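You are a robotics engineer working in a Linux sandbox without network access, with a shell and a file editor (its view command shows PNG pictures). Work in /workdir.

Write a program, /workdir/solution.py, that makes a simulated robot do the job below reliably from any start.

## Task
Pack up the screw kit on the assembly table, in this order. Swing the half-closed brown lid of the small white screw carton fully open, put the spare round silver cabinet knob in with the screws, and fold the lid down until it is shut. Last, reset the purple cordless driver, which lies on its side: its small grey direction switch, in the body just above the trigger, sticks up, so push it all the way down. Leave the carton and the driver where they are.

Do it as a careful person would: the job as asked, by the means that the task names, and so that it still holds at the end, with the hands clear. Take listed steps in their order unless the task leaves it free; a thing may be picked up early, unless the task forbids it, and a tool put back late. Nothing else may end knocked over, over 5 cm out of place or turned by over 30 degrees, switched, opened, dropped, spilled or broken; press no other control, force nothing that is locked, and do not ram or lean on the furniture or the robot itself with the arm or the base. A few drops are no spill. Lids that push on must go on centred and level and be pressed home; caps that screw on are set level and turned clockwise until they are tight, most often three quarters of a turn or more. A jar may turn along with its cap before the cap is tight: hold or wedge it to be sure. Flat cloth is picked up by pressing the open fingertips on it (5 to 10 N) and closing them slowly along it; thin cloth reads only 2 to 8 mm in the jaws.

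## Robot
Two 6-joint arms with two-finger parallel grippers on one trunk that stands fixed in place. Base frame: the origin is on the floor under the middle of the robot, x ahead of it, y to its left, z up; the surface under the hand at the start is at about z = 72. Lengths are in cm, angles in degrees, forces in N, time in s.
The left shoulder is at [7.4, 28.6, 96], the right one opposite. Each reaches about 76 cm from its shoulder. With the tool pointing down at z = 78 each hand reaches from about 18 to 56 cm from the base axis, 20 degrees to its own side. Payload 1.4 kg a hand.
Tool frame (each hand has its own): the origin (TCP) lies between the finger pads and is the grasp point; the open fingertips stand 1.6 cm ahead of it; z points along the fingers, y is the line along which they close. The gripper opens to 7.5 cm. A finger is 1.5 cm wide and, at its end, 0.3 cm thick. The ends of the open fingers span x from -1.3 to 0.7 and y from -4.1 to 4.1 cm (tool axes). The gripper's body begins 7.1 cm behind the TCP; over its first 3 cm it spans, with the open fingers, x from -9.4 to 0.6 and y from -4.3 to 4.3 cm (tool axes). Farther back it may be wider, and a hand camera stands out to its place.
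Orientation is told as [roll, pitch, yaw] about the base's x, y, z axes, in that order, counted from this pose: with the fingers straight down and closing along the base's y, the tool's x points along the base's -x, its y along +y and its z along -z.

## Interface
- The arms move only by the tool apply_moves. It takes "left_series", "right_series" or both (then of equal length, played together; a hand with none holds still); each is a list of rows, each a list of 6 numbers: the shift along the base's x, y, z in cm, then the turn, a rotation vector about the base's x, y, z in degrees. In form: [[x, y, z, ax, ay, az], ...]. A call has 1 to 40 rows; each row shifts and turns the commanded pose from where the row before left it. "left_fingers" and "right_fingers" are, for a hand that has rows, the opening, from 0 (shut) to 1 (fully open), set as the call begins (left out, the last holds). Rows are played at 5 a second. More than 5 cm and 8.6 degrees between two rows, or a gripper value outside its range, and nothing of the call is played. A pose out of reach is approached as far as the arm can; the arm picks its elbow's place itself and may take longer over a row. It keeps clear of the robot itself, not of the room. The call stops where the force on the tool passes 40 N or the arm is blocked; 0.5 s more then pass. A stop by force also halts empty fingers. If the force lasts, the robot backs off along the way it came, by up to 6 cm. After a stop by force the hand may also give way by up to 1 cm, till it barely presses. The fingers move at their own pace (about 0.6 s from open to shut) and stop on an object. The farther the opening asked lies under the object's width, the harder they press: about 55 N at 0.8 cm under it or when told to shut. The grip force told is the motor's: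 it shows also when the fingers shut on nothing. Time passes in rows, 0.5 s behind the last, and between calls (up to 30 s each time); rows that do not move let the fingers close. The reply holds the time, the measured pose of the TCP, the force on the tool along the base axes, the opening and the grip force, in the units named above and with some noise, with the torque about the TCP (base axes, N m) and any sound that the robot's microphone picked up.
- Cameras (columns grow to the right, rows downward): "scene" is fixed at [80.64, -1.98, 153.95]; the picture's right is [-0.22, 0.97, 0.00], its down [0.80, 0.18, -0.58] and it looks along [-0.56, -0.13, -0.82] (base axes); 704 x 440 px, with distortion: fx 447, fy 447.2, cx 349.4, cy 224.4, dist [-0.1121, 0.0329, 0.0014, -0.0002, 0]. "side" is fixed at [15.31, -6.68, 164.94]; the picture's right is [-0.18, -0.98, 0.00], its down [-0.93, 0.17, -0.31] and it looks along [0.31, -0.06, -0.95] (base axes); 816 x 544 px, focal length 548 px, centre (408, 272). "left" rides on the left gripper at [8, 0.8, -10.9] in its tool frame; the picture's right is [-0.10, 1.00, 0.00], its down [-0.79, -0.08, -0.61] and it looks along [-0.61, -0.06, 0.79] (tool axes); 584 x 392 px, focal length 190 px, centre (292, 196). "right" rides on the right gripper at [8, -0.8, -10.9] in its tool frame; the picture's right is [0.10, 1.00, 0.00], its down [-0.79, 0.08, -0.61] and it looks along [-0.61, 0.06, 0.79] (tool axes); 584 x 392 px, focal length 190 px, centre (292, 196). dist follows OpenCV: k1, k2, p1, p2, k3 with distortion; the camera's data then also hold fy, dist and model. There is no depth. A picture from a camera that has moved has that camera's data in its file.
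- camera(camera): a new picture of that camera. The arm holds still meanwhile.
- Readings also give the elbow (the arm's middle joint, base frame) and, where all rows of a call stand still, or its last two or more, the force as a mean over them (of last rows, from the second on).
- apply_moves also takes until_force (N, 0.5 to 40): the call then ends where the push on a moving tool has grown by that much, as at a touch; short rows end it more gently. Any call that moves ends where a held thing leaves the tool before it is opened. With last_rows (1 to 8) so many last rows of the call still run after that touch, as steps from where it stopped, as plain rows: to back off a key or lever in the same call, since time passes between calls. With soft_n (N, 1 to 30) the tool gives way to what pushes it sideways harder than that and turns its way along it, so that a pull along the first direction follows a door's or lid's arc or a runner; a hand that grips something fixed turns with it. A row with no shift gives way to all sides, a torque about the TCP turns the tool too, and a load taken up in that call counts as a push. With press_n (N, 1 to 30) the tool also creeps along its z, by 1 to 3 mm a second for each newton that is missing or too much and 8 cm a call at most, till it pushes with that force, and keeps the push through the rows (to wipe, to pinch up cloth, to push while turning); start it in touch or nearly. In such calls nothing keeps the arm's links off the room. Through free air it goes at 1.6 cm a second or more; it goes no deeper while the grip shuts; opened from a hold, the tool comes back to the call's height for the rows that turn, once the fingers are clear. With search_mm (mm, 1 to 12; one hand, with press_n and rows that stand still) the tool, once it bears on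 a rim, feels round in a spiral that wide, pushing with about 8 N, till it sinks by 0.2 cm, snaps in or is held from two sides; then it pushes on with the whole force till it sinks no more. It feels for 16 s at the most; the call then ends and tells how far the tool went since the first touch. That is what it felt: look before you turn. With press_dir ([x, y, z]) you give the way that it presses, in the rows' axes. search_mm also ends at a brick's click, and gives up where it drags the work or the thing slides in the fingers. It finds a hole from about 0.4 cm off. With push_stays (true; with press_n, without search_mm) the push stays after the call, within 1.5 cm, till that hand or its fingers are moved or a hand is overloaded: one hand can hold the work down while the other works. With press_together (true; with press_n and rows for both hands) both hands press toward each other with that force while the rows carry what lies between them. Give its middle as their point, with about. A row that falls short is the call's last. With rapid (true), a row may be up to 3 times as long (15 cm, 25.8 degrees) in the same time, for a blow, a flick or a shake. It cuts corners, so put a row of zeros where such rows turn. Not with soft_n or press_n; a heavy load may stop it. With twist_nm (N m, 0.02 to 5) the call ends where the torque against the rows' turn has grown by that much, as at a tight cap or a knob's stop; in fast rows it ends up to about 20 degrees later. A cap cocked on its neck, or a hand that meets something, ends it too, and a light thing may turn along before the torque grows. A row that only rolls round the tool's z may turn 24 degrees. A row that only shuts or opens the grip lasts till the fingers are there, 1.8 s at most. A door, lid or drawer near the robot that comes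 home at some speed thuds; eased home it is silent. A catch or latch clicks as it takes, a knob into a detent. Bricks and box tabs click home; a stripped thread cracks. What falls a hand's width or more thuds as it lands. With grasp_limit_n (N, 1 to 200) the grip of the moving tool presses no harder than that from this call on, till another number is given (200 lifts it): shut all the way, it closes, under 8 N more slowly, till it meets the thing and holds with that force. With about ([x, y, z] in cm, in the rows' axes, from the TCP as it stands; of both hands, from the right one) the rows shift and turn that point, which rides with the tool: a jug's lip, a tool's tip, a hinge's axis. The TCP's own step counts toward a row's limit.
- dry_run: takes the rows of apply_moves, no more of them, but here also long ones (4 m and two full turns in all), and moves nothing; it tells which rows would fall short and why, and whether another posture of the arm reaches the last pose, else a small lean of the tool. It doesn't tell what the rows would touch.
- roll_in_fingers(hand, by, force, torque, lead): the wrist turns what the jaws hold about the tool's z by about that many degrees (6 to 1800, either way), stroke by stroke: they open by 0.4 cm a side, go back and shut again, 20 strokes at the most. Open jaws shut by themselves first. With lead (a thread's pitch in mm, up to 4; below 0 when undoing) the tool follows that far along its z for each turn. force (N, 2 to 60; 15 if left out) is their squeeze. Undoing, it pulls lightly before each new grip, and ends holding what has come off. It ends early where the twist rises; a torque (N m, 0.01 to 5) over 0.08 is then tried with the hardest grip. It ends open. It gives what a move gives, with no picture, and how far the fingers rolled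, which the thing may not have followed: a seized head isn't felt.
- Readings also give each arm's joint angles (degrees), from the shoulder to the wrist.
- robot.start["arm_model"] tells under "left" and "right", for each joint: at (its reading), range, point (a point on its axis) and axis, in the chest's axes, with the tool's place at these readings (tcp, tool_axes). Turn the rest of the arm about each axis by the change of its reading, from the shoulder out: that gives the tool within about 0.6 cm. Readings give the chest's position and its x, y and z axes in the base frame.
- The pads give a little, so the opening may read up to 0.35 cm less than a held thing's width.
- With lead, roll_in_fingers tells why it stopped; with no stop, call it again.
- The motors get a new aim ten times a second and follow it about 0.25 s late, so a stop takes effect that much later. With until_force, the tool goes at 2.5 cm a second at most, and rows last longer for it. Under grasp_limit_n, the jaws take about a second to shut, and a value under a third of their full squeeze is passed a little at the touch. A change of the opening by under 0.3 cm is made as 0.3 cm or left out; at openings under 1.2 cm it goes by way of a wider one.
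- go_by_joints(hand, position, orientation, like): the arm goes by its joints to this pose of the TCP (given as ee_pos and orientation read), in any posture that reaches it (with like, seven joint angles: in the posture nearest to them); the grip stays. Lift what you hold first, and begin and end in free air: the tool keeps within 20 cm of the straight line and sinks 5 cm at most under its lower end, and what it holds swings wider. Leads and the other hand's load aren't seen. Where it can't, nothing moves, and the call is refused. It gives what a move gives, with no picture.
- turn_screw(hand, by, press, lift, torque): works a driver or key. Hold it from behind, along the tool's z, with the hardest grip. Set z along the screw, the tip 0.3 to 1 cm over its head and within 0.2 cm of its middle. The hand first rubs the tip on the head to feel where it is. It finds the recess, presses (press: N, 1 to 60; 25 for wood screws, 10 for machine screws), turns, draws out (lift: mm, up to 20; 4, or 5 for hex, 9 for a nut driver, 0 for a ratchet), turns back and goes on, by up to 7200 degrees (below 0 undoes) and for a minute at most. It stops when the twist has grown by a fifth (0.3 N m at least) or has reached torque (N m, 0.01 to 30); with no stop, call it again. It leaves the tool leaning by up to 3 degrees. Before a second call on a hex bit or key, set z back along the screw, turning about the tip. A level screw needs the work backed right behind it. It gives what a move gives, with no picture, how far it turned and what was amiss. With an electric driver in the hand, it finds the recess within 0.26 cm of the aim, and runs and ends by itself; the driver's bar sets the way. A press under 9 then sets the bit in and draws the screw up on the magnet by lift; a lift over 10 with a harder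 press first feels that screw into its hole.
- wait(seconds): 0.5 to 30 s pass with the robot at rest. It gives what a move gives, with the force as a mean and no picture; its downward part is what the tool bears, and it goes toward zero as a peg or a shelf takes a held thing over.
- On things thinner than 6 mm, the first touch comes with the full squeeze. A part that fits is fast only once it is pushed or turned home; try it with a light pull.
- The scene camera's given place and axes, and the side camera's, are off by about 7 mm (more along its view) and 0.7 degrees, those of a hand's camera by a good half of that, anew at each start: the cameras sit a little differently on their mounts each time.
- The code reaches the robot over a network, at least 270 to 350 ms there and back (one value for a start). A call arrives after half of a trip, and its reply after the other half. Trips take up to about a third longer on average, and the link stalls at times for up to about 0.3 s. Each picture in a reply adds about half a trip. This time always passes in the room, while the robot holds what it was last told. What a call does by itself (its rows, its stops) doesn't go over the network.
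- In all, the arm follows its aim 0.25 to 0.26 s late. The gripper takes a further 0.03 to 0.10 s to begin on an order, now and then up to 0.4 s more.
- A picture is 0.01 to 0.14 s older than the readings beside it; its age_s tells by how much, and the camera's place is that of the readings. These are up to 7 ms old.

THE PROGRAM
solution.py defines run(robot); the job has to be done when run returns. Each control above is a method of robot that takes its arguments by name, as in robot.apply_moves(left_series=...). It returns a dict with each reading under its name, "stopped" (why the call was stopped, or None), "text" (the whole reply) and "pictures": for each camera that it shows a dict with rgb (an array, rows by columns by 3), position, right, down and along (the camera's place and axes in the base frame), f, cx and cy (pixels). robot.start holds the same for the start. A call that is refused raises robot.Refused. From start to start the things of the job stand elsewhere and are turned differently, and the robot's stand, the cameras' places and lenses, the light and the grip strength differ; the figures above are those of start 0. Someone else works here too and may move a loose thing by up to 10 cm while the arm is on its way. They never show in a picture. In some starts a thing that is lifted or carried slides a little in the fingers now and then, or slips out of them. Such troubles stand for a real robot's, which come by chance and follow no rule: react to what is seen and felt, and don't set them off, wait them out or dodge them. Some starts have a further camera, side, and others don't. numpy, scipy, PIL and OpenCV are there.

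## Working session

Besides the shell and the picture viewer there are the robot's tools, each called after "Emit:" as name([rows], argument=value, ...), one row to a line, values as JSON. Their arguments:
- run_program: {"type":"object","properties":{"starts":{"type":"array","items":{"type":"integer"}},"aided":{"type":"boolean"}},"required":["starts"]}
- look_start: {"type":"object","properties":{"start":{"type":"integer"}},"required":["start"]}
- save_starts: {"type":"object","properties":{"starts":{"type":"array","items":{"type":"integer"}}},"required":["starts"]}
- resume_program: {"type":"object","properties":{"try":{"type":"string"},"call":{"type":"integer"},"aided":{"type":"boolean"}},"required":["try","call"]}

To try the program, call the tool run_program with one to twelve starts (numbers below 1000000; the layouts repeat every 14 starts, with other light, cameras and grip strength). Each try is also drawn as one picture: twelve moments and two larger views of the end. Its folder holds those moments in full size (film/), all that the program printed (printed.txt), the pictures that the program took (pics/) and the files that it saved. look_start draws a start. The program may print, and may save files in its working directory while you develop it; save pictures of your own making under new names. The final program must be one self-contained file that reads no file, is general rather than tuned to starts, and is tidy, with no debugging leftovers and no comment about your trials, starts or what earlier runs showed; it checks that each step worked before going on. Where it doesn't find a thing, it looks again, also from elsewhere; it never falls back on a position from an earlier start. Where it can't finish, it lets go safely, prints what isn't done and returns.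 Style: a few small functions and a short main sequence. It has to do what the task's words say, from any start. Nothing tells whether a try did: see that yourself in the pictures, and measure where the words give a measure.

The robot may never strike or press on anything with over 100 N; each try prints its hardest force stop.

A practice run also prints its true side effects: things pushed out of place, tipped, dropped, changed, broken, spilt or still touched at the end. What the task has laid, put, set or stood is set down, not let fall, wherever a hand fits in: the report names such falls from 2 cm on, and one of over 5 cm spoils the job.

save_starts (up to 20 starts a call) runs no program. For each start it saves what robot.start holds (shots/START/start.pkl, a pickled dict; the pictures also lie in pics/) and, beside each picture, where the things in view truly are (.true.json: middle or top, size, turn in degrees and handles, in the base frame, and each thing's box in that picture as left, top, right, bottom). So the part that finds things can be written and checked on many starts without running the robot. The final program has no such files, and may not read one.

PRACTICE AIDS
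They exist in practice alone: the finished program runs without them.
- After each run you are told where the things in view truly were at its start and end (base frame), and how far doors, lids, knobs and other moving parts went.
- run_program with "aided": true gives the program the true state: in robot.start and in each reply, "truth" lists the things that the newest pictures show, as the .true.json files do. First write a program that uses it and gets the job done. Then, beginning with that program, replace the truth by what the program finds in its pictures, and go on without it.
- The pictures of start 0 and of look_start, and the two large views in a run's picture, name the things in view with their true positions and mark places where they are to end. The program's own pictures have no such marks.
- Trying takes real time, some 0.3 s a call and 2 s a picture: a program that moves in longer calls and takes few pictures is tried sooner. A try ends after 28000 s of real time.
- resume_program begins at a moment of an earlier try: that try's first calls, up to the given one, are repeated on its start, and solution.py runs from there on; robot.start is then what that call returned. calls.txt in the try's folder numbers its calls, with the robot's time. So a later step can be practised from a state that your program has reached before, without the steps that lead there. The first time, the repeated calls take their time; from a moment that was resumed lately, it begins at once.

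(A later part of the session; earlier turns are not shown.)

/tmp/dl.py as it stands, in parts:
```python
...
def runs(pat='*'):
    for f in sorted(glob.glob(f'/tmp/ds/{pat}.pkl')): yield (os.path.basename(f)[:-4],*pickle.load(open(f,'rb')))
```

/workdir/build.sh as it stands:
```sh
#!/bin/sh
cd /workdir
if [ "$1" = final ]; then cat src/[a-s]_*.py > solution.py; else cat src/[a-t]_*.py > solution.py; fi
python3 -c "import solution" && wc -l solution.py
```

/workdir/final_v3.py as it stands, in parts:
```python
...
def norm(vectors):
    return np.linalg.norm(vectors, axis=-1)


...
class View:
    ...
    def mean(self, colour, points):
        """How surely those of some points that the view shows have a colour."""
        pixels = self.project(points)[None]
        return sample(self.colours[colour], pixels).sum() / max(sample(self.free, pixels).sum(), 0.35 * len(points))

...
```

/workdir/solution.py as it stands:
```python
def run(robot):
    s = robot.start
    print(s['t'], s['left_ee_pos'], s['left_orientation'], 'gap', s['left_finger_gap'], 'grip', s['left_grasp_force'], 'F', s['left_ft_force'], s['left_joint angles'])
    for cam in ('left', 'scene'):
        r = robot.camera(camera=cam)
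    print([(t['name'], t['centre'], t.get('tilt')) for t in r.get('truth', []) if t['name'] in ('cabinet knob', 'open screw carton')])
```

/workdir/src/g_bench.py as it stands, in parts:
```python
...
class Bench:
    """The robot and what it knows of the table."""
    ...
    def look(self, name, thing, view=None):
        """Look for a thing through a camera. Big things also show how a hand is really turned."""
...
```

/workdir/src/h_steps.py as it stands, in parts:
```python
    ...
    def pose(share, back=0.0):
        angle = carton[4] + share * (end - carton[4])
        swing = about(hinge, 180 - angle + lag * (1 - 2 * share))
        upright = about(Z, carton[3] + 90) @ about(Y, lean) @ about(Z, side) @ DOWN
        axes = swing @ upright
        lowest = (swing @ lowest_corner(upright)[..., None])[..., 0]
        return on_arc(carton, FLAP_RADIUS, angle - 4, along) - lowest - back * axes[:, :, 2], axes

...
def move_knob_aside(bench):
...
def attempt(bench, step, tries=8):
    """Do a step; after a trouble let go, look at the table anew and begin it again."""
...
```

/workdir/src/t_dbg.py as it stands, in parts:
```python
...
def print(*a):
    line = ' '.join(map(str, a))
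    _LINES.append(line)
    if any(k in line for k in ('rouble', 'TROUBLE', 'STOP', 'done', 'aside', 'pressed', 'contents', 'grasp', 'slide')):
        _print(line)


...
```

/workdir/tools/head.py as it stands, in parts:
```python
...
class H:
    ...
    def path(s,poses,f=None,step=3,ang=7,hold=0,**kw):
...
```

View /tmp/m1.png

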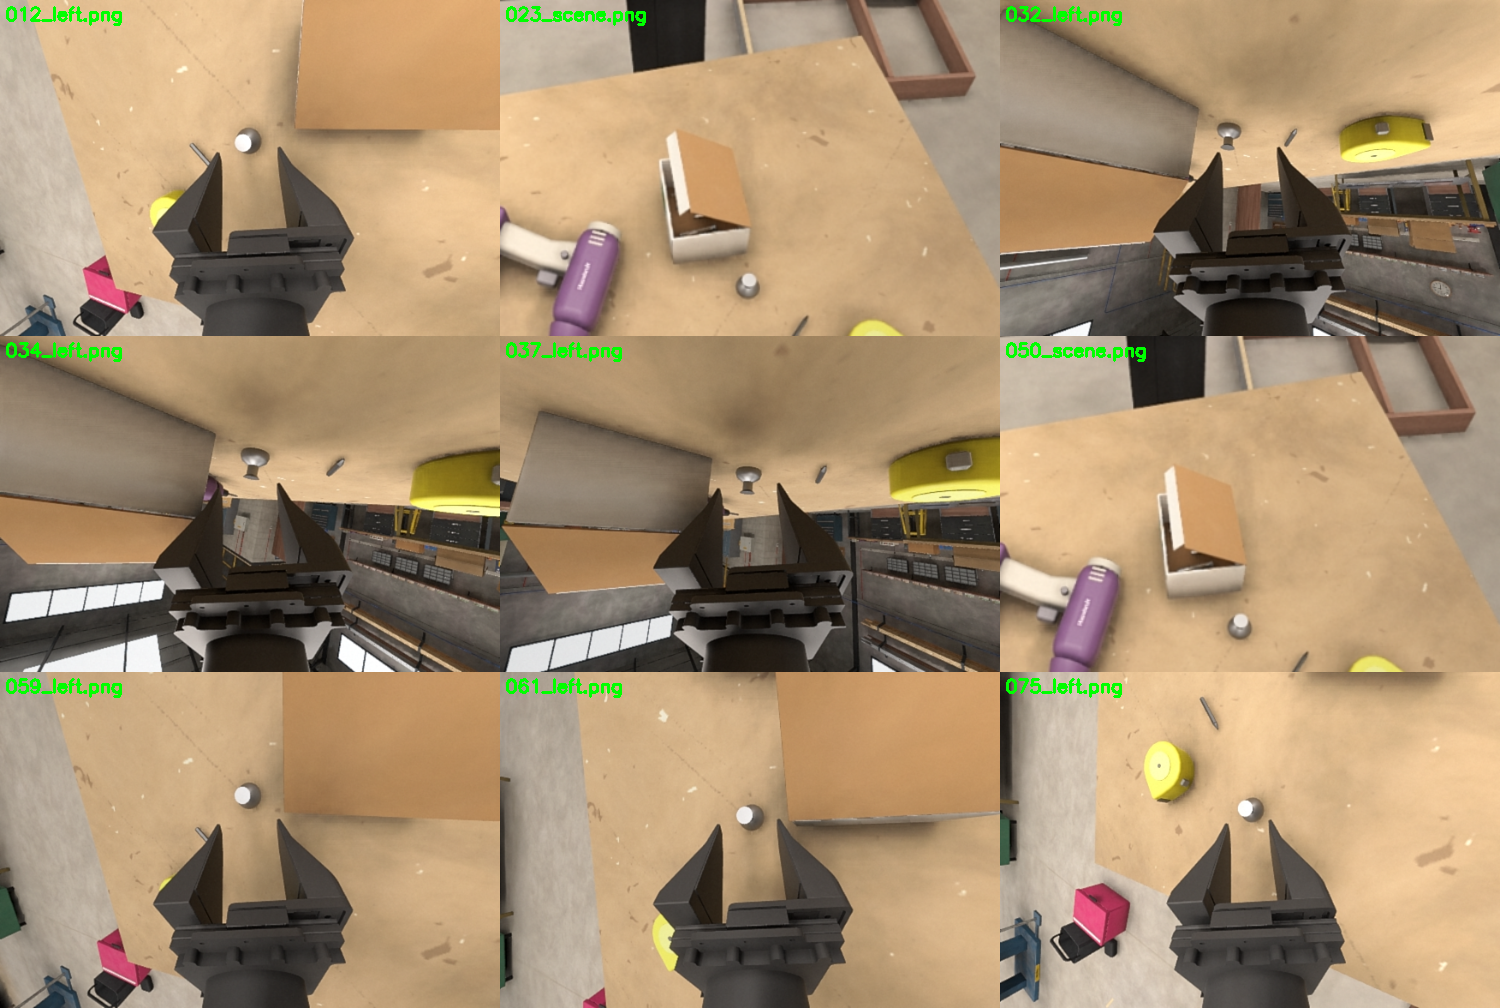

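```bash
cd /workdir && ls runs/062_start261/pics runs/064_start261/pics && python3 - <<'EOF'
import cv2,glob,numpy as np
rows=[]
for cam in ('left','scene'):
    ims=[]
    for r in ('062','063','064','065'):
        f=sorted(glob.glob(f'runs/{r}_start261/pics/*_{cam}.png'))[-1]; im=cv2.imread(f)
        im=im[110:260,217:367] if cam=='left' else im[310:420,370:480]
        ims.append(cv2.resize(im,(400,400),interpolation=cv2.INTER_CUBIC))
    rows.append(np.hstack(ims))
cv2.imwrite('/tmp/v.png',np.vstack(rows))
EOF
```

```text
runs/062_start261/pics:
020_left.json
020_left.png
021_scene.json
021_scene.png

runs/064_start261/pics:
049_left.json
049_left.png
050_scene.json
050_scene.png
```

View /tmp/v.png

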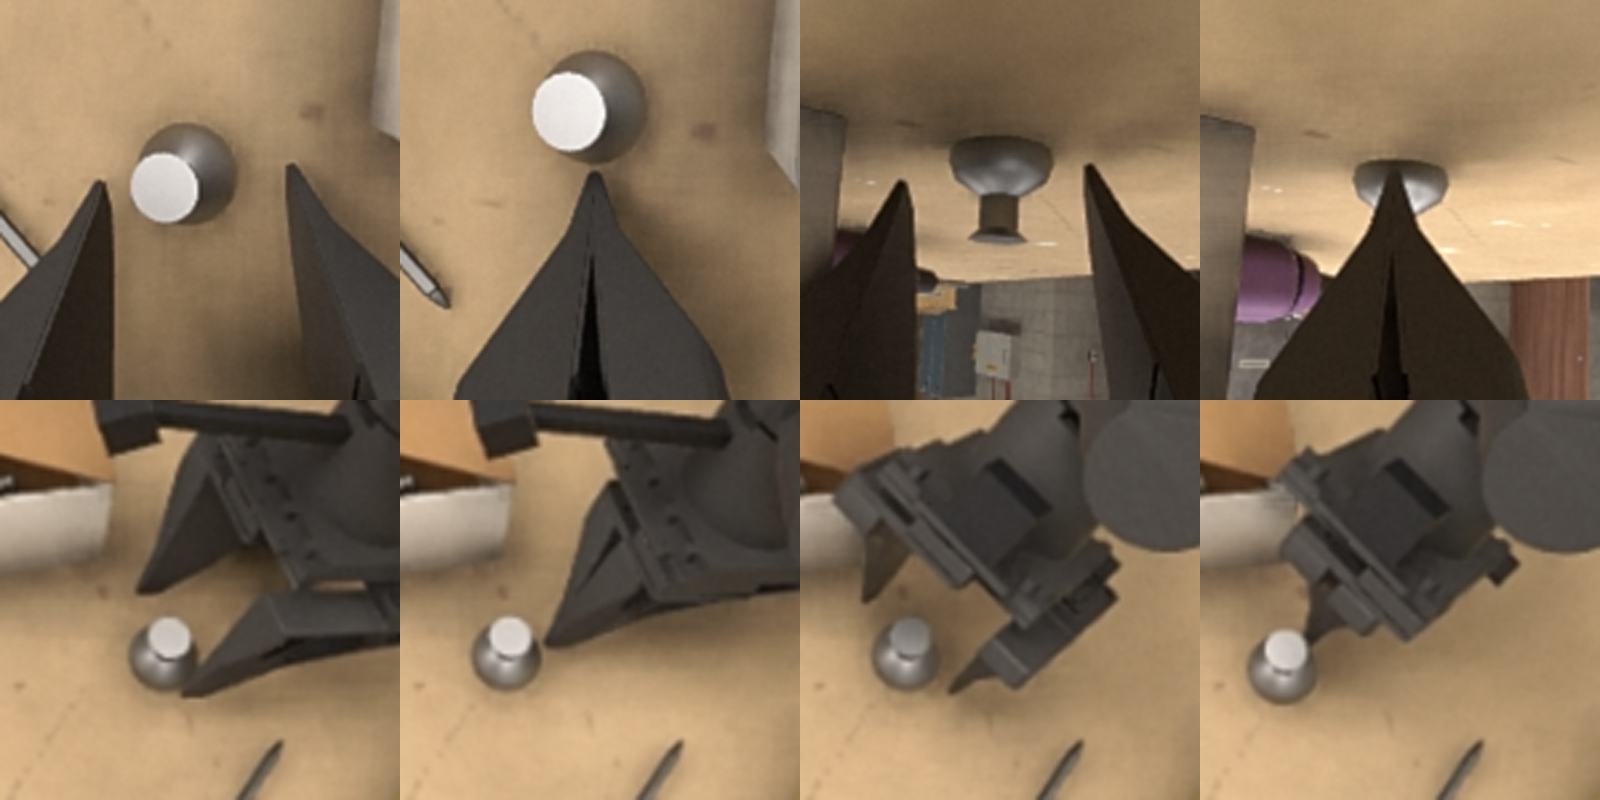

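```bash
cd /workdir && cat src/h_steps.py | grep -n "def pick_knob" && ./build.sh && cat >> solution.py <<'EOF'


_grip = Arm.grip


def _new_grip(self, gap, force=40):
    b = _BENCH[0]
    if _STEP[-1] == 'pick_knob' and gap == 0:
        before = b.knob.pose.copy()
        s = b.look(self.name, b.knob)
        tip, axes = self.pose
        print('   grasp hover est', before, 'final est', s and s.pose, s and (round(float(s.colour), 2), round(s.edges, 2)), 'true', TRUTH.get('knob'), 'tip', tip,
              'shift in tool', s and (s.pose[:3] - before[:3]) @ axes)
        b.knob.pose = before
        _grip(self, gap, force)
        print('   grasp gap', self.gap, 'moved', self.pose[0] - tip)
    else:
        _grip(self, gap, force)


Arm.grip = _new_grip


def _run(robot):
    b = Bench(robot)
    if attempt(b, survey):
        attempt(b, lambda b: move_knob_aside(b), 3)
EOF
```

```text
278:def pick_knob(bench):
1705 solution.py
```

Emit:
run_program(starts=[261,247,303,317,331,345], aided=true)

```text
start 261: the program ran to its end; ended at 55 s after 21 calls; force stops 0; side effects: none; picture: runs/066_start261/film.png
truly, at the start (base frame, cm): carton lid middle [55.8, 2.9, 83.1], turned to 39.8 degrees (shut 0.0, open 170.0); cabinet knob middle [66.5, 9.6, 73.3], turned 90.0 degrees; open screw carton middle [55.9, 2.1, 75.7], turned 95.0 degrees; cordless driver direction switch middle [62.2, -16.0, 75.5], slid to 0.8 (shut 0.0, open 0.8); carcass screw middle [51.7, 0.4, 72.8], turned 101.0 degrees; carcass screw middle [55.6, 3.4, 72.8], turned 93.0 degrees; carcass screw middle [58.1, 1.3, 72.8], turned 100.0 degrees; carcass screw middle [60.2, 3.4, 72.8], turned 102.0 degrees
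truly, at the end (base frame, cm): carton lid middle [55.8, 2.9, 83.1], turned to 39.8 degrees (shut 0.0, open 170.0); cabinet knob middle [59.7, 24.8, 73.3], turned 104.0 degrees; open screw carton middle [55.9, 2.1, 75.7], turned 95.0 degrees; cordless driver direction switch middle [62.2, -16.0, 75.5], slid to 0.8 (shut 0.0, open 0.8); tape measure middle [75.9, 21.1, 73.7], turned 130.0 degrees; driver bit middle [72.5, 12.5, 72.3], turned 138.0 degrees; carcass screw middle [55.6, 3.4, 72.8], turned 93.0 degrees; carcass screw middle [58.1, 1.3, 72.8], turned 100.0 degrees; carcass screw middle [51.7, 0.4, 72.8], turned 101.0 degrees; cordless driver middle [63.4, -19.2, 75.2], turned -18.0 degrees
truly, parts that move: carton lid turns from 0 (shut) to 170 (open) degrees: 39.8 at the start, 39.8 to 39.8 on the way, 39.8 at the end; cordless driver direction switch slides from 0 (shut) to 8 (open) mm: 8 at the start, 8 to 8 on the way, 8 at the end; cordless driver trigger slides from 0 (shut) to 8 (open) mm: -0 at the start, -0 to -0 on the way, -0 at the end; cordless driver chuck turns from 0 (shut) to 360 (open) degrees: -0 at the start, -0 to -0 on the way, -0 at the end; battery release button turns from 0 (shut) to 10 (open) degrees: -0 at the start, -0 to -0 on the way, -0 at the end
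move_knob_aside 11.2
   grasp left gap 5.2 bank -0.29 slant 31 [-11.  81.  22.  52. -19. 112.]
   grasp hover est [66.95  9.35 72.66 -2.75 -0.  ] final est [67.67  8.66 73.03  3.9  -0.  ] (0.81, np.float64(0.84)) true [66.5  9.6 72.   0.   0. ] tip [67.41  8.52 74.16] shift in tool [ 0.82 -0.64  0.19]
   grasp gap 2.81 moved [-0.07  0.1   0.08]

start 247: the program ran to its end; ended at 56 s after 21 calls; force stops 0; side effects: none; picture: runs/066_start247/film.png
truly, at the start (base frame, cm): carton lid middle [55.8, 2.9, 83.1], turned to 39.8 degrees (shut 0.0, open 170.0); cabinet knob middle [66.5, 9.6, 73.3], turned 90.0 degrees; open screw carton middle [55.9, 2.1, 75.7], turned 95.0 degrees; cordless driver direction switch middle [62.2, -16.0, 75.5], slid to 0.8 (shut 0.0, open 0.8); carcass screw middle [51.7, 0.4, 72.8], turned 101.0 degrees; carcass screw middle [53.9, 1.1, 72.8], turned 96.0 degrees; carcass screw middle [55.6, 3.4, 72.8], turned 93.0 degrees; battery pack middle [59.0, -29.7, 75.7], turned -18.0 degrees; cordless driver middle [63.5, -19.2, 75.2], turned -18.0 degrees; carcass screw middle [58.1, 1.3, 72.8], turned 100.0 degrees; cordless driver trigger middle [64.4, -18.3, 75.1], slid to -0.0 (shut 0.0, open 0.8); carcass screw middle [60.2, 3.4, 72.8], turned 102.0 degrees
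truly, at the end (base frame, cm): carton lid middle [55.8, 2.9, 83.1], turned to 39.8 degrees (shut 0.0, open 170.0); cabinet knob middle [55.9, 22.7, 73.3], turned 101.0 degrees; open screw carton middle [55.9, 2.1, 75.7], turned 95.0 degrees; cordless driver direction switch middle [62.2, -16.0, 75.5], slid to 0.8 (shut 0.0, open 0.8); carcass screw middle [55.6, 3.4, 72.8], turned 93.0 degrees; tape measure middle [75.9, 21.1, 73.7], turned 130.0 degrees; driver bit middle [72.5, 12.5, 72.3], turned 138.0 degrees; carcass screw middle [53.9, 1.1, 72.8], turned 96.0 degrees; carcass screw middle [58.1, 1.3, 72.8], turned 100.0 degrees; carcass screw middle [51.7, 0.4, 72.8], turned 101.0 degrees; cordless driver middle [63.5, -19.2, 75.2], turned -18.0 degrees; cordless driver trigger middle [64.4, -18.3, 75.1], slid to -0.0 (shut 0.0, open 0.8)
truly, parts that move: carton lid turns from 0 (shut) to 170 (open) degrees: 39.8 at the start, 39.8 to 39.8 on the way, 39.8 at the end; cordless driver direction switch slides from 0 (shut) to 8 (open) mm: 8 at the start, 8 to 8 on the way, 8 at the end; cordless driver trigger slides from 0 (shut) to 8 (open) mm: -0 at the start, -0 to -0 on the way, -0 at the end; cordless driver chuck turns from 0 (shut) to 360 (open) degrees: -0 at the start, -0 to -0 on the way, -0 at the end; battery release button turns from 0 (shut) to 10 (open) degrees: -0 at the start, -0 to -0 on the way, -0 at the end
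move_knob_aside 11.3
   grasp left gap 5.2 bank -0.29 slant 31 [-11.  80.  22.  52. -19. 112.]
   grasp hover est [66.91  9.41 72.63  3.66  0.  ] final est [67.52  8.7  73.13  3.1   0.  ] (0.81, np.float64(0.84)) true [66.5  9.6 72.   0.   0. ] tip [67.33  8.61 74.19] shift in tool [ 0.89 -0.58  0.06]
   grasp gap 2.81 moved [ 0.18 -0.21 -0.09]

start 303: the program ran to its end; ended at 154 s after 50 calls; force stops 0; side effects: none; picture: runs/066_start303/film.png
truly, at the start (base frame, cm): carton lid middle [55.8, 2.9, 83.1], turned to 39.8 degrees (shut 0.0, open 170.0); cabinet knob middle [66.5, 9.6, 73.3], turned 90.0 degrees; open screw carton middle [55.9, 2.1, 75.7], turned 95.0 degrees; cordless driver direction switch middle [62.2, -16.0, 75.5], slid to 0.8 (shut 0.0, open 0.8); carcass screw middle [51.7, 0.4, 72.8], turned 101.0 degrees; carcass screw middle [53.9, 1.1, 72.8], turned 96.0 degrees; carcass screw middle [55.6, 3.4, 72.8], turned 93.0 degrees; carcass screw middle [58.1, 1.3, 72.8], turned 100.0 degrees; carcass screw middle [60.2, 3.4, 72.8], turned 102.0 degrees
truly, at the end (base frame, cm): carton lid middle [54.6, 1.6, 83.0], turned to 38.7 degrees (shut 0.0, open 170.0); cabinet knob middle [67.2, 10.7, 73.3], turned 71.0 degrees; open screw carton middle [54.6, 0.8, 75.7], turned 94.0 degrees; cordless driver direction switch middle [62.2, -16.0, 75.5], slid to 0.8 (shut 0.0, open 0.8); driver bit middle [72.5, 12.5, 72.3], turned 138.0 degrees; tape measure middle [75.9, 21.1, 73.7], turned 130.0 degrees; carcass screw middle [56.9, 0.1, 72.8], turned 101.0 degrees; carcass screw middle [54.5, 2.3, 72.8], turned 91.0 degrees; carcass screw middle [52.8, 0.0, 72.8], turned 95.0 degrees; carcass screw middle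 [50.6, -0.6, 72.8], turned 100.0 degrees; cordless driver chuck middle [74.5, -16.5, 74.9], turned to -0.0 degrees (shut 0.0, open 360.0); cordless driver middle [63.4, -19.2, 75.2], turned -18.0 degrees; cordless driver trigger middle [64.4, -18.4, 75.1], slid to -0.0 (shut 0.0, open 0.8); battery pack middle [59.0, -29.8, 75.7], turned -18.0 degrees; battery release button middle [64.5, -31.8, 75.7], turned to -0.0 degrees (shut 0.0, open 10.0)
truly, parts that move: carton lid turns from 0 (shut) to 170 (open) degrees: 39.8 at the start, 38.7 to 39.8 on the way, 38.7 at the end; cordless driver direction switch slides from 0 (shut) to 8 (open) mm: 8 at the start, 8 to 8 on the way, 8 at the end; cordless driver trigger slides from 0 (shut) to 8 (open) mm: -0 at the start, -0 to -0 on the way, -0 at the end; cordless driver chuck turns from 0 (shut) to 360 (open) degrees: -0 at the start, -0 to -0 on the way, -0 at the end; battery release button turns from 0 (shut) to 10 (open) degrees: -0 at the start, -0 to -0 on the way, -0 at the end
move_knob_aside 10.6
   grasp left gap 5.2 bank -0.10 slant 51 [-15.  80.  28.  26. -24. -14.]
Trouble: the left hand does not get to its place.
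move_knob_aside 68.6
   grasp left gap 5.2 bank 0.15 slant 49 [-18.  82.  23.  27. -17. -27.]
Trouble: the left hand does not get to its place.
move_knob_aside 125.1
   grasp left gap 5.2 bank 0.14 slant 48 [-18.  81.  26.  26. -11. -21.]
Trouble: the left hand does not get to its place.

start 317: the program ran to its end; ended at 178 s after 55 calls; force stops 0; side effects: none; picture: runs/066_start317/film.png
truly, at the start (base frame, cm): carton lid middle [55.8, 2.9, 83.1], turned to 39.8 degrees (shut 0.0, open 170.0); cabinet knob middle [66.5, 9.6, 73.3], turned 90.0 degrees; open screw carton middle [55.9, 2.1, 75.7], turned 95.0 degrees; cordless driver direction switch middle [62.2, -16.0, 75.5], slid to 0.8 (shut 0.0, open 0.8); carcass screw middle [51.7, 0.4, 72.8], turned 101.0 degrees; carcass screw middle [53.9, 1.1, 72.8], turned 96.0 degrees; battery pack middle [59.0, -29.7, 75.7], turned -18.0 degrees; cordless driver middle [63.5, -19.2, 75.2], turned -18.0 degrees; carcass screw middle [58.1, 1.3, 72.8], turned 100.0 degrees; cordless driver trigger middle [64.4, -18.3, 75.1], slid to -0.0 (shut 0.0, open 0.8)
truly, at the end (base frame, cm): carton lid middle [55.7, 2.8, 83.1], turned to 39.7 degrees (shut 0.0, open 170.0); cabinet knob middle [56.2, 23.5, 73.3], turned 66.0 degrees; open screw carton middle [55.8, 2.0, 75.7], turned 95.0 degrees; cordless driver direction switch middle [62.2, -16.0, 75.5], slid to 0.8 (shut 0.0, open 0.8); tape measure middle [75.9, 21.1, 73.7], turned 130.0 degrees; driver bit middle [72.5, 12.5, 72.3], turned 138.0 degrees; carcass screw middle [53.9, 1.0, 72.8], turned 97.0 degrees; carcass screw middle [58.0, 1.3, 72.8], turned 100.0 degrees; carcass screw middle [51.7, 0.4, 72.8], turned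 101.0 degrees; cordless driver middle [63.5, -19.2, 75.2], turned -18.0 degrees; cordless driver trigger middle [64.4, -18.3, 75.1], slid to -0.0 (shut 0.0, open 0.8)
truly, parts that move: carton lid turns from 0 (shut) to 170 (open) degrees: 39.8 at the start, 39.7 to 39.8 on the way, 39.7 at the end; cordless driver direction switch slides from 0 (shut) to 8 (open) mm: 8 at the start, 8 to 8 on the way, 8 at the end; cordless driver trigger slides from 0 (shut) to 8 (open) mm: -0 at the start, -0 to -0 on the way, -0 at the end; cordless driver chuck turns from 0 (shut) to 360 (open) degrees: -0 at the start, -0 to -0 on the way, -0 at the end; battery release button turns from 0 (shut) to 10 (open) degrees: -0 at the start, -0 to -0 on the way, -0 at the end
move_knob_aside 10.9
   grasp left gap 5.2 bank -0.29 slant 31 [-11.  81.  21.  52. -19. 112.]
   grasp hover est [66.98  9.31 72.61 -0.07 -0.  ] final est [67.85  9.03 72.23 -0.05 -0.  ] (0.86, np.float64(0.57)) true [66.5  9.6 72.   0.   0. ] tip [67.32  8.51 74.06] shift in tool [ 0.13 -0.65  0.73]
   grasp gap 0.0 moved [ 0.01 -0.02  0.17]
Trouble: the knob is not in the fingers.
move_knob_aside 64.3
   grasp left gap 5.1 bank -0.36 slant 35 [-12.  79.  29.  42. -19. 113.]
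   grasp hover est [67.35  7.53 72.78  0.13  0.  ] final est [67.61  7.27 72.72 -4.94 -0.  ] (0.84, np.float64(0.68)) true [67.  8. 72.  0.  0.] tip [67.8   6.86 74.58] shift in tool [ 0.2  -0.16  0.26]
   grasp gap 2.78 moved [ 0.   -0.1  -0.04]

start 331: the program ran to its end; ended at 161 s after 33 calls; force stops 0; side effects: none; picture: runs/066_start331/film.png
truly, at the start (base frame, cm): carton lid middle [55.8, 2.9, 83.1], turned to 39.8 degrees (shut 0.0, open 170.0); cabinet knob middle [66.5, 9.6, 73.3], turned 90.0 degrees; open screw carton middle [55.9, 2.1, 75.7], turned 95.0 degrees; cordless driver direction switch middle [62.2, -16.0, 75.5], slid to 0.8 (shut 0.0, open 0.8); carcass screw middle [51.7, 0.4, 72.8], turned 101.0 degrees; carcass screw middle [53.9, 1.1, 72.8], turned 96.0 degrees; carcass screw middle [55.6, 3.4, 72.8], turned 93.0 degrees; battery pack middle [59.0, -29.7, 75.7], turned -18.0 degrees; cordless driver middle [63.5, -19.2, 75.2], turned -18.0 degrees; carcass screw middle [58.1, 1.3, 72.8], turned 100.0 degrees; cordless driver trigger middle [64.4, -18.3, 75.1], slid to -0.0 (shut 0.0, open 0.8)
truly, at the end (base frame, cm): carton lid middle [55.8, 2.9, 83.1], turned to 39.8 degrees (shut 0.0, open 170.0); cabinet knob middle [70.4, 5.7, 73.3], turned 91.0 degrees; open screw carton middle [55.9, 2.1, 75.7], turned 95.0 degrees; cordless driver direction switch middle [62.2, -16.0, 75.5], slid to 0.8 (shut 0.0, open 0.8); carcass screw middle [51.7, 0.4, 72.8], turned 101.0 degrees; carcass screw middle [53.9, 1.1, 72.8], turned 96.0 degrees; carcass screw middle [55.6, 3.4, 72.8], turned 93.0 degrees; carcass screw middle [58.1, 1.3, 72.8], turned 100.0 degrees; cordless driver middle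 [63.5, -19.2, 75.2], turned -18.0 degrees; cordless driver trigger middle [64.4, -18.3, 75.1], slid to -0.0 (shut 0.0, open 0.8); driver bit middle [72.5, 12.5, 72.3], turned 138.0 degrees; cordless driver chuck middle [74.5, -16.5, 74.9], turned to -0.0 degrees (shut 0.0, open 360.0); battery pack middle [59.0, -29.7, 75.7], turned -18.0 degrees; tape measure middle [75.9, 21.1, 73.7], turned 130.0 degrees; battery release button middle [64.5, -31.7, 75.7], turned to -0.0 degrees (shut 0.0, open 10.0)
truly, parts that move: carton lid turns from 0 (shut) to 170 (open) degrees: 39.8 at the start, 39.8 to 39.8 on the way, 39.8 at the end; cordless driver direction switch slides from 0 (shut) to 8 (open) mm: 8 at the start, 8 to 8 on the way, 8 at the end; cordless driver trigger slides from 0 (shut) to 8 (open) mm: -0 at the start, -0 to -0 on the way, -0 at the end; cordless driver chuck turns from 0 (shut) to 360 (open) degrees: -0 at the start, -0 to -0 on the way, -0 at the end; battery release button turns from 0 (shut) to 10 (open) degrees: -0 at the start, -0 to -0 on the way, -0 at the end
move_knob_aside 11.2
Trouble: no hand can take the knob.
move_knob_aside 57.0
slide_knob 66.3
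Trouble: no hand can push the knob.
move_knob_aside 128.6
slide_knob 137.4
Trouble: no hand can push the knob.

start 345: the program ran to its end; ended at 58 s after 24 calls; force stops 0; side effects: none; picture: runs/066_start345/film.png
truly, at the start (base frame, cm): carton lid middle [55.8, 2.9, 83.1], turned to 39.8 degrees (shut 0.0, open 170.0); cabinet knob middle [66.5, 9.6, 73.3], turned 90.0 degrees; open screw carton middle [55.9, 2.1, 75.7], turned 95.0 degrees; cordless driver direction switch middle [62.2, -16.0, 75.5], slid to 0.8 (shut 0.0, open 0.8); carcass screw middle [51.7, 0.4, 72.8], turned 101.0 degrees; carcass screw middle [53.9, 1.1, 72.8], turned 96.0 degrees; carcass screw middle [55.6, 3.4, 72.8], turned 93.0 degrees; carcass screw middle [58.1, 1.3, 72.8], turned 100.0 degrees; carcass screw middle [60.2, 3.4, 72.8], turned 102.0 degrees
truly, at the end (base frame, cm): carton lid middle [55.8, 2.9, 83.1], turned to 39.8 degrees (shut 0.0, open 170.0); cabinet knob middle [60.1, 24.7, 73.3], turned 93.0 degrees; open screw carton middle [55.9, 2.1, 75.7], turned 95.0 degrees; cordless driver direction switch middle [62.2, -16.0, 75.5], slid to 0.8 (shut 0.0, open 0.8); tape measure middle [75.9, 21.1, 73.7], turned 130.0 degrees; driver bit middle [72.5, 12.5, 72.3], turned 138.0 degrees; carcass screw middle [55.6, 3.4, 72.8], turned 93.0 degrees; carcass screw middle [60.2, 3.4, 72.8], turned 102.0 degrees; carcass screw middle [58.1, 1.3, 72.8], turned 100.0 degrees; carcass screw middle [53.9, 1.1, 72.8], turned 96.0 degrees; carcass screw middle [51.7, 0.4, 72.8], turned 101.0 degrees; cordless driver middle [63.4, -19.2, 75.2], turned -18.0 degrees
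truly, parts that move: carton lid turns from 0 (shut) to 170 (open) degrees: 39.8 at the start, 39.8 to 39.8 on the way, 39.8 at the end; cordless driver direction switch slides from 0 (shut) to 8 (open) mm: 8 at the start, 8 to 8 on the way, 8 at the end; cordless driver trigger slides from 0 (shut) to 8 (open) mm: -0 at the start, -0 to -0 on the way, -0 at the end; cordless driver chuck turns from 0 (shut) to 360 (open) degrees: -0 at the start, -0 to -0 on the way, -0 at the end
move_knob_aside 10.9
   grasp left gap 5.2 bank -0.29 slant 31 [-11.  81.  21.  53. -19. 112.]
   grasp hover est [66.98  9.3  72.79 -2.5  -0.  ] final est [67.64  8.65 72.99 -2.35 -0.  ] (0.8, np.float64(0.86)) true [66.5  9.6 72.   0.   0. ] tip [67.68  8.47 74.85] shift in tool [ 0.7  -0.55  0.31]
   grasp gap 1.62 moved [ 0.21 -0.15  0.25]
```

```bash
cd /workdir && cp final_v3.py solution.py && cat > /tmp/sag.py <<'EOF'
import pickle,glob,sys,numpy as np
sys.path.insert(0,'/workdir')
rows=[]
for f in sorted(glob.glob('/workdir/runs/0[2-6]*/log.pkl')):
    try: L=pickle.load(open(f,'rb'))
    except Exception as e: continue
    for e,n in zip(L[1:],L[2:]):
        if 'pose' not in e or 'known' not in e or 'known' not in n: continue
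        name=list(e['pictures'])[0]
        tip,axes=e['pose']; base=np.array([7.4,28.6 if name=='left' else -28.6])
        if 'arm_model' in L[0]: base=np.add(L[0]['arm_model'][name]['point'][0],L[0]['chest position'])[:2]
        T={t['name']:t for t in e.get('truth',[])}
        for k,(th,tn) in enumerate((('carton','open screw carton'),('knob','cabinet knob'),('driver','cordless driver direction switch'))):
            a,b=e['known'][th],n['known'][th]
            if a is None or b is None or np.allclose(a[:3],b[:3]) or abs(a[2]-b[2])<1e-9: continue
            d=tip[:2]-base; r=np.linalg.norm(d); u=d/r
            err=(b[:2]-T[tn]['centre'][:2]) if tn in T else np.full(2,np.nan)
            wrist=tip-axes@[4.42,0,18.22]
            rows.append([k,name=='left',r,np.linalg.norm(wrist[:2]-base),tip[2],b[2]-72,err@u,err@[-u[1],u[0]],-axes[2,2],int(f.split('start')[1].split('/')[0])])
R=np.array(rows,float); np.save('/tmp/sag.npy',R); print(R.shape)
np.set_printoptions(precision=2,suppress=True)
for k,n in enumerate(('carton','knob','driver')):
    for lo in range(20,70,5):
        m=(R[:,0]==k)&(R[:,2]>=lo)&(R[:,2]<lo+5)
        if m.sum()>2: print(n,lo,m.sum(),'dz %.2f +- %.2f'%(R[m,5].mean(),R[m,5].std()),'radial %.2f +- %.2f'%(np.nanmean(R[m,6]),np.nanstd(R[m,6])),'tang %.2f +- %.2f'%(np.nanmean(R[m,7]),np.nanstd(R[m,7])))
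EOF
python3 /tmp/sag.py 2>&1 | grep -v Warn; cat runs/066_start303/debug.txt | head -30; cat runs/066_start331/debug.txt
```

```text
(1289, 10)
carton 30 22 dz -0.34 +- 0.42 radial 0.08 +- 0.23 tang -0.28 +- 0.57
carton 35 164 dz -0.21 +- 0.39 radial 0.04 +- 0.32 tang 0.17 +- 0.67
carton 40 230 dz -0.09 +- 0.29 radial 0.07 +- 0.33 tang 0.04 +- 0.52
carton 45 148 dz 0.18 +- 0.57 radial 0.21 +- 0.34 tang -0.10 +- 0.52
carton 50 147 dz 0.14 +- 0.49 radial 0.45 +- 0.50 tang -0.15 +- 0.72
carton 55 44 dz 0.20 +- 0.39 radial 0.37 +- 0.49 tang -0.12 +- 0.65
carton 60 7 dz 0.38 +- 0.46 radial 0.59 +- 0.56 tang -0.64 +- 0.63
knob 35 10 dz -0.00 +- 0.07 radial -6.10 +- 8.39 tang -5.54 +- 8.02
knob 40 38 dz -0.08 +- 0.09 radial -3.20 +- 8.66 tang -0.59 +- 4.04
knob 45 38 dz -0.08 +- 0.13 radial 1.22 +- 5.96 tang -0.93 +- 6.84
knob 50 45 dz -0.01 +- 0.16 radial -0.64 +- 9.51 tang 0.35 +- 3.49
knob 55 71 dz -0.00 +- 0.23 radial 0.10 +- 0.51 tang 0.09 +- 0.44
knob 60 25 dz 0.15 +- 0.41 radial 0.41 +- 3.98 tang -0.03 +- 2.26
knob 65 32 dz 0.06 +- 0.20 radial 0.33 +- 1.05 tang 0.98 +- 3.87
driver 35 23 dz 0.11 +- 0.11 radial -0.12 +- 0.37 tang 0.90 +- 1.49
driver 40 17 dz 0.06 +- 0.11 radial 0.07 +- 0.26 tang -0.12 +- 0.44
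driver 45 3 dz 0.25 +- 0.35 radial -0.05 +- 0.15 tang -0.05 +- 0.95
driver 50 66 dz 0.02 +- 0.37 radial 0.15 +- 0.35 tang -0.05 +- 0.56
driver 55 86 dz -0.04 +- 0.43 radial 0.20 +- 0.15 tang 0.02 +- 0.20
driver 60 7 dz 0.02 +- 0.07 radial 0.28 +- 0.04 tang 0.24 +- 0.08
driver 65 3 dz 1.94 +- 0.41 radial 0.88 +- 0.10 tang -1.93 +- 0.62
cameras ['scene', 'right', 'left', 'side']
  #1 scene carton [ 55.9   2.7  72.1 274.3  40.1] c0.82 e0.90 err [ 0.   0.6  0.1 -0.7  0.3]
  #1 scene driver [ 62.5 -15.7  72.3 342.    0.8] c0.84 e0.89 err [ 0.3  0.3  0.3 -0.   0. ]
  #1 scene knob [66.4 10.3 72.  -2.2 -0. ] c0.82 e0.89 err [-0.1  0.7  0.  -2.2 -0. ]
move_knob_aside 10.6
pick_knob 10.6
  #3 left carton [ 56.1   1.   73.5 274.9  40.1] c0.91 e0.95 err [ 0.2 -1.1  1.5 -0.1  0.3]
  #3 left knob [ 68.3   9.2  72.  177.4 107. ] c0.68 e0.82 err [  1.8  -0.4  -0.  177.4 107. ]
  #4 left knob [ 68.2   7.9  71.9 265.9 107. ] c0.66 e0.56 err [  1.7  -1.7  -0.1 -94.1 107. ]
  #5 left knob [ 68.5   7.   71.6 267.9 107. ] c0.62 e0.62 err [  2.   -2.6  -0.4 -92.1 107. ]
   grasp left gap 5.2 bank -0.10 slant 51 [-15.  80.  28.  26. -24. -14.]
Trouble: the left hand does not get to its place.
let_go 45.7
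  #6 scene carton [ 54.8   1.4  72.  273.9  39. ] c0.82 e0.94 err [ 0.2  0.6 -0.  -0.1  0.3]
  #6 scene driver [ 62.5 -15.7  72.2 342.    0.8] c0.84 e0.90 err [0.3 0.3 0.2 0.  0. ]
  #7 left carton [ 54.7  -1.2  72.4 274.5  41.4] c0.79 e0.78 err [ 0.1 -2.   0.4  0.5  2.7]
move_knob_aside 68.6
pick_knob 78.3
  #9 left knob [ 68.9   5.5  71.7 268.6 107. ] c0.59 e0.68 err [  2.4  -4.1  -0.3 -91.4 107. ]
  #10 left knob [ 69.3   5.2  71.6 268.1 107. ] c0.67 e0.56 err [  2.8  -4.4  -0.4 -91.9 107. ]
   grasp left gap 5.2 bank 0.15 slant 49 [-18.  82.  23.  27. -17. -27.]
Trouble: the left hand does not get to its place.
let_go 101.5
  #11 scene carton [ 54.7   1.4  72.  273.9  39. ] c0.81 e0.91 err [ 0.1  0.6 -0.  -0.1  0.3]
  #11 scene driver [ 62.5 -15.7  72.2 342.    0.8] c0.84 e0.91 err [0.3 0.3 0.2 0.  0. ]
  #12 left carton [ 54.6  -0.7  73.2 274.7  39.6] c0.86 e0.83 err [-0.  -1.5  1.2  0.7  0.9]
move_knob_aside 125.1
pick_knob 134.3
  #14 left knob [ 69.9   7.2  71.6 267.9 107. ] c0.71 e0.56 err [  2.7  -3.5  -0.4 -92.1 107. ]
   grasp left gap 5.2 bank 0.14 slant 48 [-18.  81.  26.  26. -11. -21.]
cameras ['scene', 'right', 'left', 'side']
  #1 scene carton [ 55.9   3.8  71.9 274.   39.5] c0.82 e0.91 err [ 0.   1.7 -0.1 -1.  -0.3]
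  #1 scene driver [ 62.8 -15.1  71.9 341.8   0.8] c0.85 e0.91 err [ 0.6  0.9 -0.1 -0.2 -0. ]
  #1 scene knob [67.1 10.6 72.   1.9 -0. ] c0.76 e0.90 err [ 0.6  1.  -0.   1.9 -0. ]
move_knob_aside 11.2
pick_knob 11.2
  #3 left carton [ 55.8   1.1  73.1 275.2  39.5] c0.90 e0.81 err [-0.1 -1.   1.1  0.2 -0.3]
  #3 left knob [ 67.1   9.1  72.  179.9 107. ] c0.66 e0.67 err [  0.6  -0.5  -0.  179.9 107. ]
  #4 left knob [ 72.9   2.9  72.  239.  107. ] c0.58 e0.60 err [   2.5   -2.8   -0.  -121.   107. ]
Trouble: no hand can take the knob.
let_go 34.7
  #5 scene carton [ 56.    3.8  71.8 274.   39.6] c0.82 e0.92 err [ 0.1  1.7 -0.2 -1.  -0.2]
  #5 scene driver [ 62.8 -15.   71.9 341.8   0.8] c0.85 e0.91 err [ 0.6  1.  -0.1 -0.2 -0. ]
  #6 left carton [ 55.9   0.6  72.6 274.5  40.7] c0.82 e0.76 err [-0.  -1.5  0.6 -0.5  0.9]
move_knob_aside 57.0
pick_knob 66.3
slide_knob 66.3
  #9 left knob [ 69.9   2.2  71.8 270.5 107. ] c0.68 e0.74 err [ -0.5  -3.5  -0.2 -89.5 107. ]
  #10 left knob [ 72.3   1.6  71.9 269.6 107. ] c0.65 e0.61 err [  1.9  -4.1  -0.1 -90.4 107. ]
Trouble: no hand can push the knob.
let_go 103.5
  #11 scene carton [ 56.    3.7  71.8 274.1  39.7] c0.81 e0.92 err [ 0.1  1.6 -0.2 -0.9 -0.1]
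  #11 scene driver [ 62.8 -15.   71.9 341.8   0.8] c0.85 e0.89 err [ 0.6  1.  -0.1 -0.2 -0. ]
  #12 left carton [ 55.8   0.6  73.1 275.2  41.3] c0.81 e0.81 err [-0.1 -1.5  1.1  0.2  1.5]
move_knob_aside 128.6
pick_knob 137.4
slide_knob 137.4
  #15 right carton [ 56.1   1.8  71.9 272.7  41.3] c0.84 e0.81 err [ 0.2 -0.3 -0.1 -2.3  1.5]
  #15 right knob [71.7  4.7 71.9 -4.2 -0. ] c0.67 e0.72 err [ 1.3 -1.  -0.1 -4.2 -0. ]
Trouble: no hand can push the knob.
```

View /workdir/runs/066_start303/film.png

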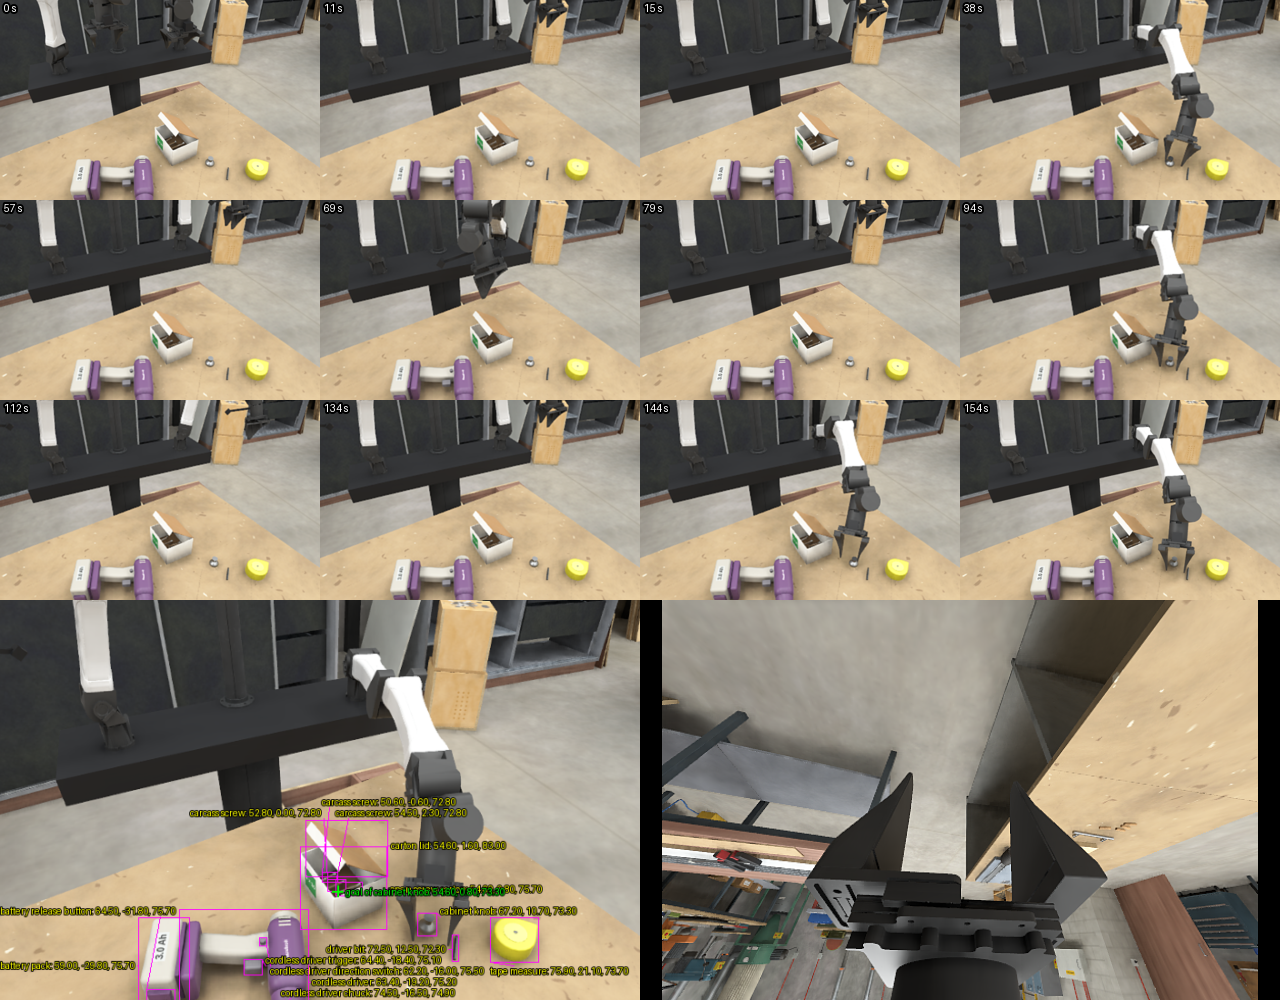

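```bash
cd /workdir && cat /tmp/rp.py | head -60; python3 - <<'EOF'
import pickle,glob
n=0;runs=[]
for f in sorted(glob.glob('/workdir/runs/0*/log.pkl')):
    try: L=pickle.load(open(f,'rb'))
    except Exception: continue
    k=sum(1 for e in L[1:] if isinstance(e,dict) and 'pose' in e and e.get('truth'))
    if k: runs.append((f.split('/')[-2],k)); n+=k; last=L
print(n,runs)
e=[e for e in last[1:] if 'pose' in e][0]; print(e.keys()); print(e['truth'][:3]); print(last[0]['arm_model']['left'])
EOF
```

```text
"""Offline access to the pictures of any run (no log needed)."""
import sys,glob,json,os,pickle,numpy as np,cv2
sys.path.insert(0,'/workdir'); import solution as S
from scipy.spatial.transform import Rotation
np.set_printoptions(precision=2,suppress=True,linewidth=200)
MOUNT={'left':([8,0.8,-10.9],[[-0.10,1,0],[-0.79,-0.08,-0.61],[-0.61,-0.06,0.79]]),'right':([8,-0.8,-10.9],[[0.10,1,0],[-0.79,0.08,-0.61],[-0.61,0.06,0.79]])}
START=pickle.load(open(sorted(glob.glob('/workdir/shots/*/start.pkl'))[0],'rb'))
for n in MOUNT:
    p=START['pictures'][n]; ax=Rotation.from_euler('xyz',START[n+'_orientation'],degrees=True).as_matrix()@S.DOWN
    MOUNT[n]=((np.array(p['position'])-START[n+'_ee_pos'])@ax,np.array([p['right'],p['down'],p['along']])@ax)
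def pic(path):
    p=json.load(open(path[:-4]+'.json')); p['rgb']=cv2.imread(path)[...,::-1].copy(); return p
def reading(name,p,gap=7.5):
    at,loc=MOUNT[name]; ax=Rotation.from_matrix(np.array([p['right'],p['down'],p['along']]).T@loc).as_matrix()
    return {f'{name}_ee_pos':np.array(p['position'])-ax@at,f'{name}_orientation':Rotation.from_matrix(ax@S.DOWN).as_euler('xyz',degrees=True),f'{name}_finger_gap':gap}
class Fake:
    def __init__(s,d):
        s.d=d; s.start=dict(START); s.start['pictures']={}
        for n in ('scene','side','left','right'):
            if os.path.exists(f'{d}/pics/000_{n}.png'):
                s.start['pictures'][n]=pic(f'{d}/pics/000_{n}.png')
                if n in MOUNT: s.start.update(reading(n,s.start['pictures'][n]))
    def camera(s,camera): return {'pictures':{camera:s.p}}
def view(b,tag,gap=7.5):
    name=tag.split('_')[1]; p=b.robot.p=pic(f'{b.robot.d}/pics/{tag}.png')
    if name in MOUNT: b.hand_cameras[name].arm.reading=reading(name,p,gap)
    return name,b.view(name)
def draw(v,parts):
    im=v.rgb[...,::-1].copy()
    for p in parts: cv2.polylines(im,[cv2.convexHull(v.project(p.corners).astype(np.int32))],True,(0,0,255),1)
    return im
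def cmap(v):
    return (np.dstack([v.colours['white'],v.colours['table'],v.colours['brown']])*127+128).astype(np.uint8)
1721 [('003_start0', 4), ('004_start0', 4), ('006_start0', 24), ('007_start3', 17), ('007_start8', 17), ('008_start0', 12), ('009_start0', 3), ('010_start0', 4), ('010_start1', 6), ('010_start10', 4), ('010_start12', 4), ('010_start19', 8), ('010_start7', 10), ('011_start13', 4), ('011_start15', 4), ('011_start16', 4), ('011_start7', 4), ('012_start1', 17), ('012_start11', 14), ('012_start9', 20), ('013_start1', 12), ('013_start11', 13), ('013_start9', 21), ('014_start9', 16), ('016_start100', 12), ('016_start101', 15), ('016_start102', 21), ('016_start103', 13), ('016_start98', 12), ('017_start104', 13), ('017_start105', 13), ('017_start106', 14), ('017_start108', 13), ('017_start110', 14), ('017_start111', 13), ('018_start106', 15), ('018_start108', 13), ('019_start108', 2), ('020_start106', 2), ('020_start108', 2), ('020_start11', 2), ('021_start100', 6), ('022_start100', 16), ('022_start103', 82), ('022_start108', 19), ('022_start11', 42), ('023_start112', 3), ('023_start115', 34), ('023_start124', 28), ('024_start103', 64), ('024_start11', 21), ('024_start4', 15), ('024_start5', 18), ('025_start4', 17), ('026_start18', 9), ('026_start4', 9), ('027_start4', 11), ('028_start3', 11), ('028_start4', 10), ('029_start2', 10), ('029_start3', 12), ('031_start204', 6), ('032_start203', 22), ('032_start204', 13), ('032_start207', 14), ('032_start208', 13), ('032_start209', 12), ('032_start210', 13), ('035_start220', 13), ('035_start225', 12), ('035_start226', 13), ('035_start227', 14), ('035_start228', 15), ('035_start229', 14), ('035_start234', 15), ('036_start230', 14), ('036_start231', 15), ('036_start232', 13), ('036_start233', 16), ('036_start235', 14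), ('036_start236', 12), ('036_start237', 12), ('036_start238', 14), ('041_start302', 15), ('041_start316', 13), ('041_start321', 12), ('041_start339', 16), ('041_start340', 15), ('041_start342', 14), ('041_start347', 13), ('042_start300', 15), ('042_start301', 16), ('042_start310', 13), ('042_start319', 14), ('042_start337', 13), ('042_start363', 12), ('042_start369', 13), ('048_start247', 12), ('049_start247', 17), ('050_start247', 41), ('051_start309', 18), ('051_start337', 29), ('052_start247', 10), ('053_start247', 13), ('054_start247', 40), ('056_start309', 34), ('056_start323', 25), ('056_start337', 24), ('056_start351', 54), ('066_start247', 4), ('066_start261', 4), ('066_start303', 8), ('066_start317', 12), ('066_start331', 7), ('066_start345', 4)]
dict_keys(['stopped', 'text', 'taken', 'truth', 'pictures', 'tag', 'pose', 'gap', 'loaded', 'twist', 'wobble', 'known', 'lid_known'])
[{'name': 'carton lid', 'centre': [55.8, 2.9, 83.1], 'handles': [[56.1, -0.4, 85.9]], 'moves': 'turns', 'axis': [-1.0, -0.08, 0.0], 'pivot': [55.5, 7.1, 79.6], 'now': 39.8, 'shut_open': [0.0, 170.0]}, {'name': 'cabinet knob', 'centre': [66.5, 9.6, 73.3], 'size': [3.2, 3.2, 2.7], 'yaw': 90.0, 'tilt': 0, 'foot_top_z': [72.0, 74.7]}, {'name': 'open screw carton', 'centre': [55.9, 2.1, 75.7], 'size': [10.0, 12.0, 7.5], 'yaw': 95.0, 'tilt': 0, 'foot_top_z': [72.0, 79.5]}]
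{'at': [29.07, 12.58, 0.0, 84.59, 82.03, 89.53, 29.06], 'range': [[-148.0, 173.0], [-88.0, 118.0], [0.0, 0.0], [2.0, 175.0], [-88.0, 88.0], [2.0, 178.0], [-118.0, 118.0]], 'point': [[6.0, 30.0, -4.09], [7.75, 29.03, 0.0], [7.75, 29.03, 0.0], [12.77, 26.23, 25.77], [34.67, 14.06, 28.66], [38.22, 12.09, 21.32], [34.79, 13.96, 17.73]], 'axis': [[0.0, 0.0, -1.0], [0.4859, 0.874, 0.0], [0.0, 0.0, 0.0], [0.4859, 0.874, 0.0], [0.4859, 0.874, 0.0], [0.8739, -0.4859, 0.0141], [-0.0083, 0.014, 0.9999]], 'slides': [False, False, False, False, False, False, False], 'tcp': [30.5, 13.78, 4.6], 'tool_axes': [[-1.0, 0.0002, -0.0083], [0.0003, 0.9999, -0.014], [0.0083, -0.014, -0.9999]]}
```

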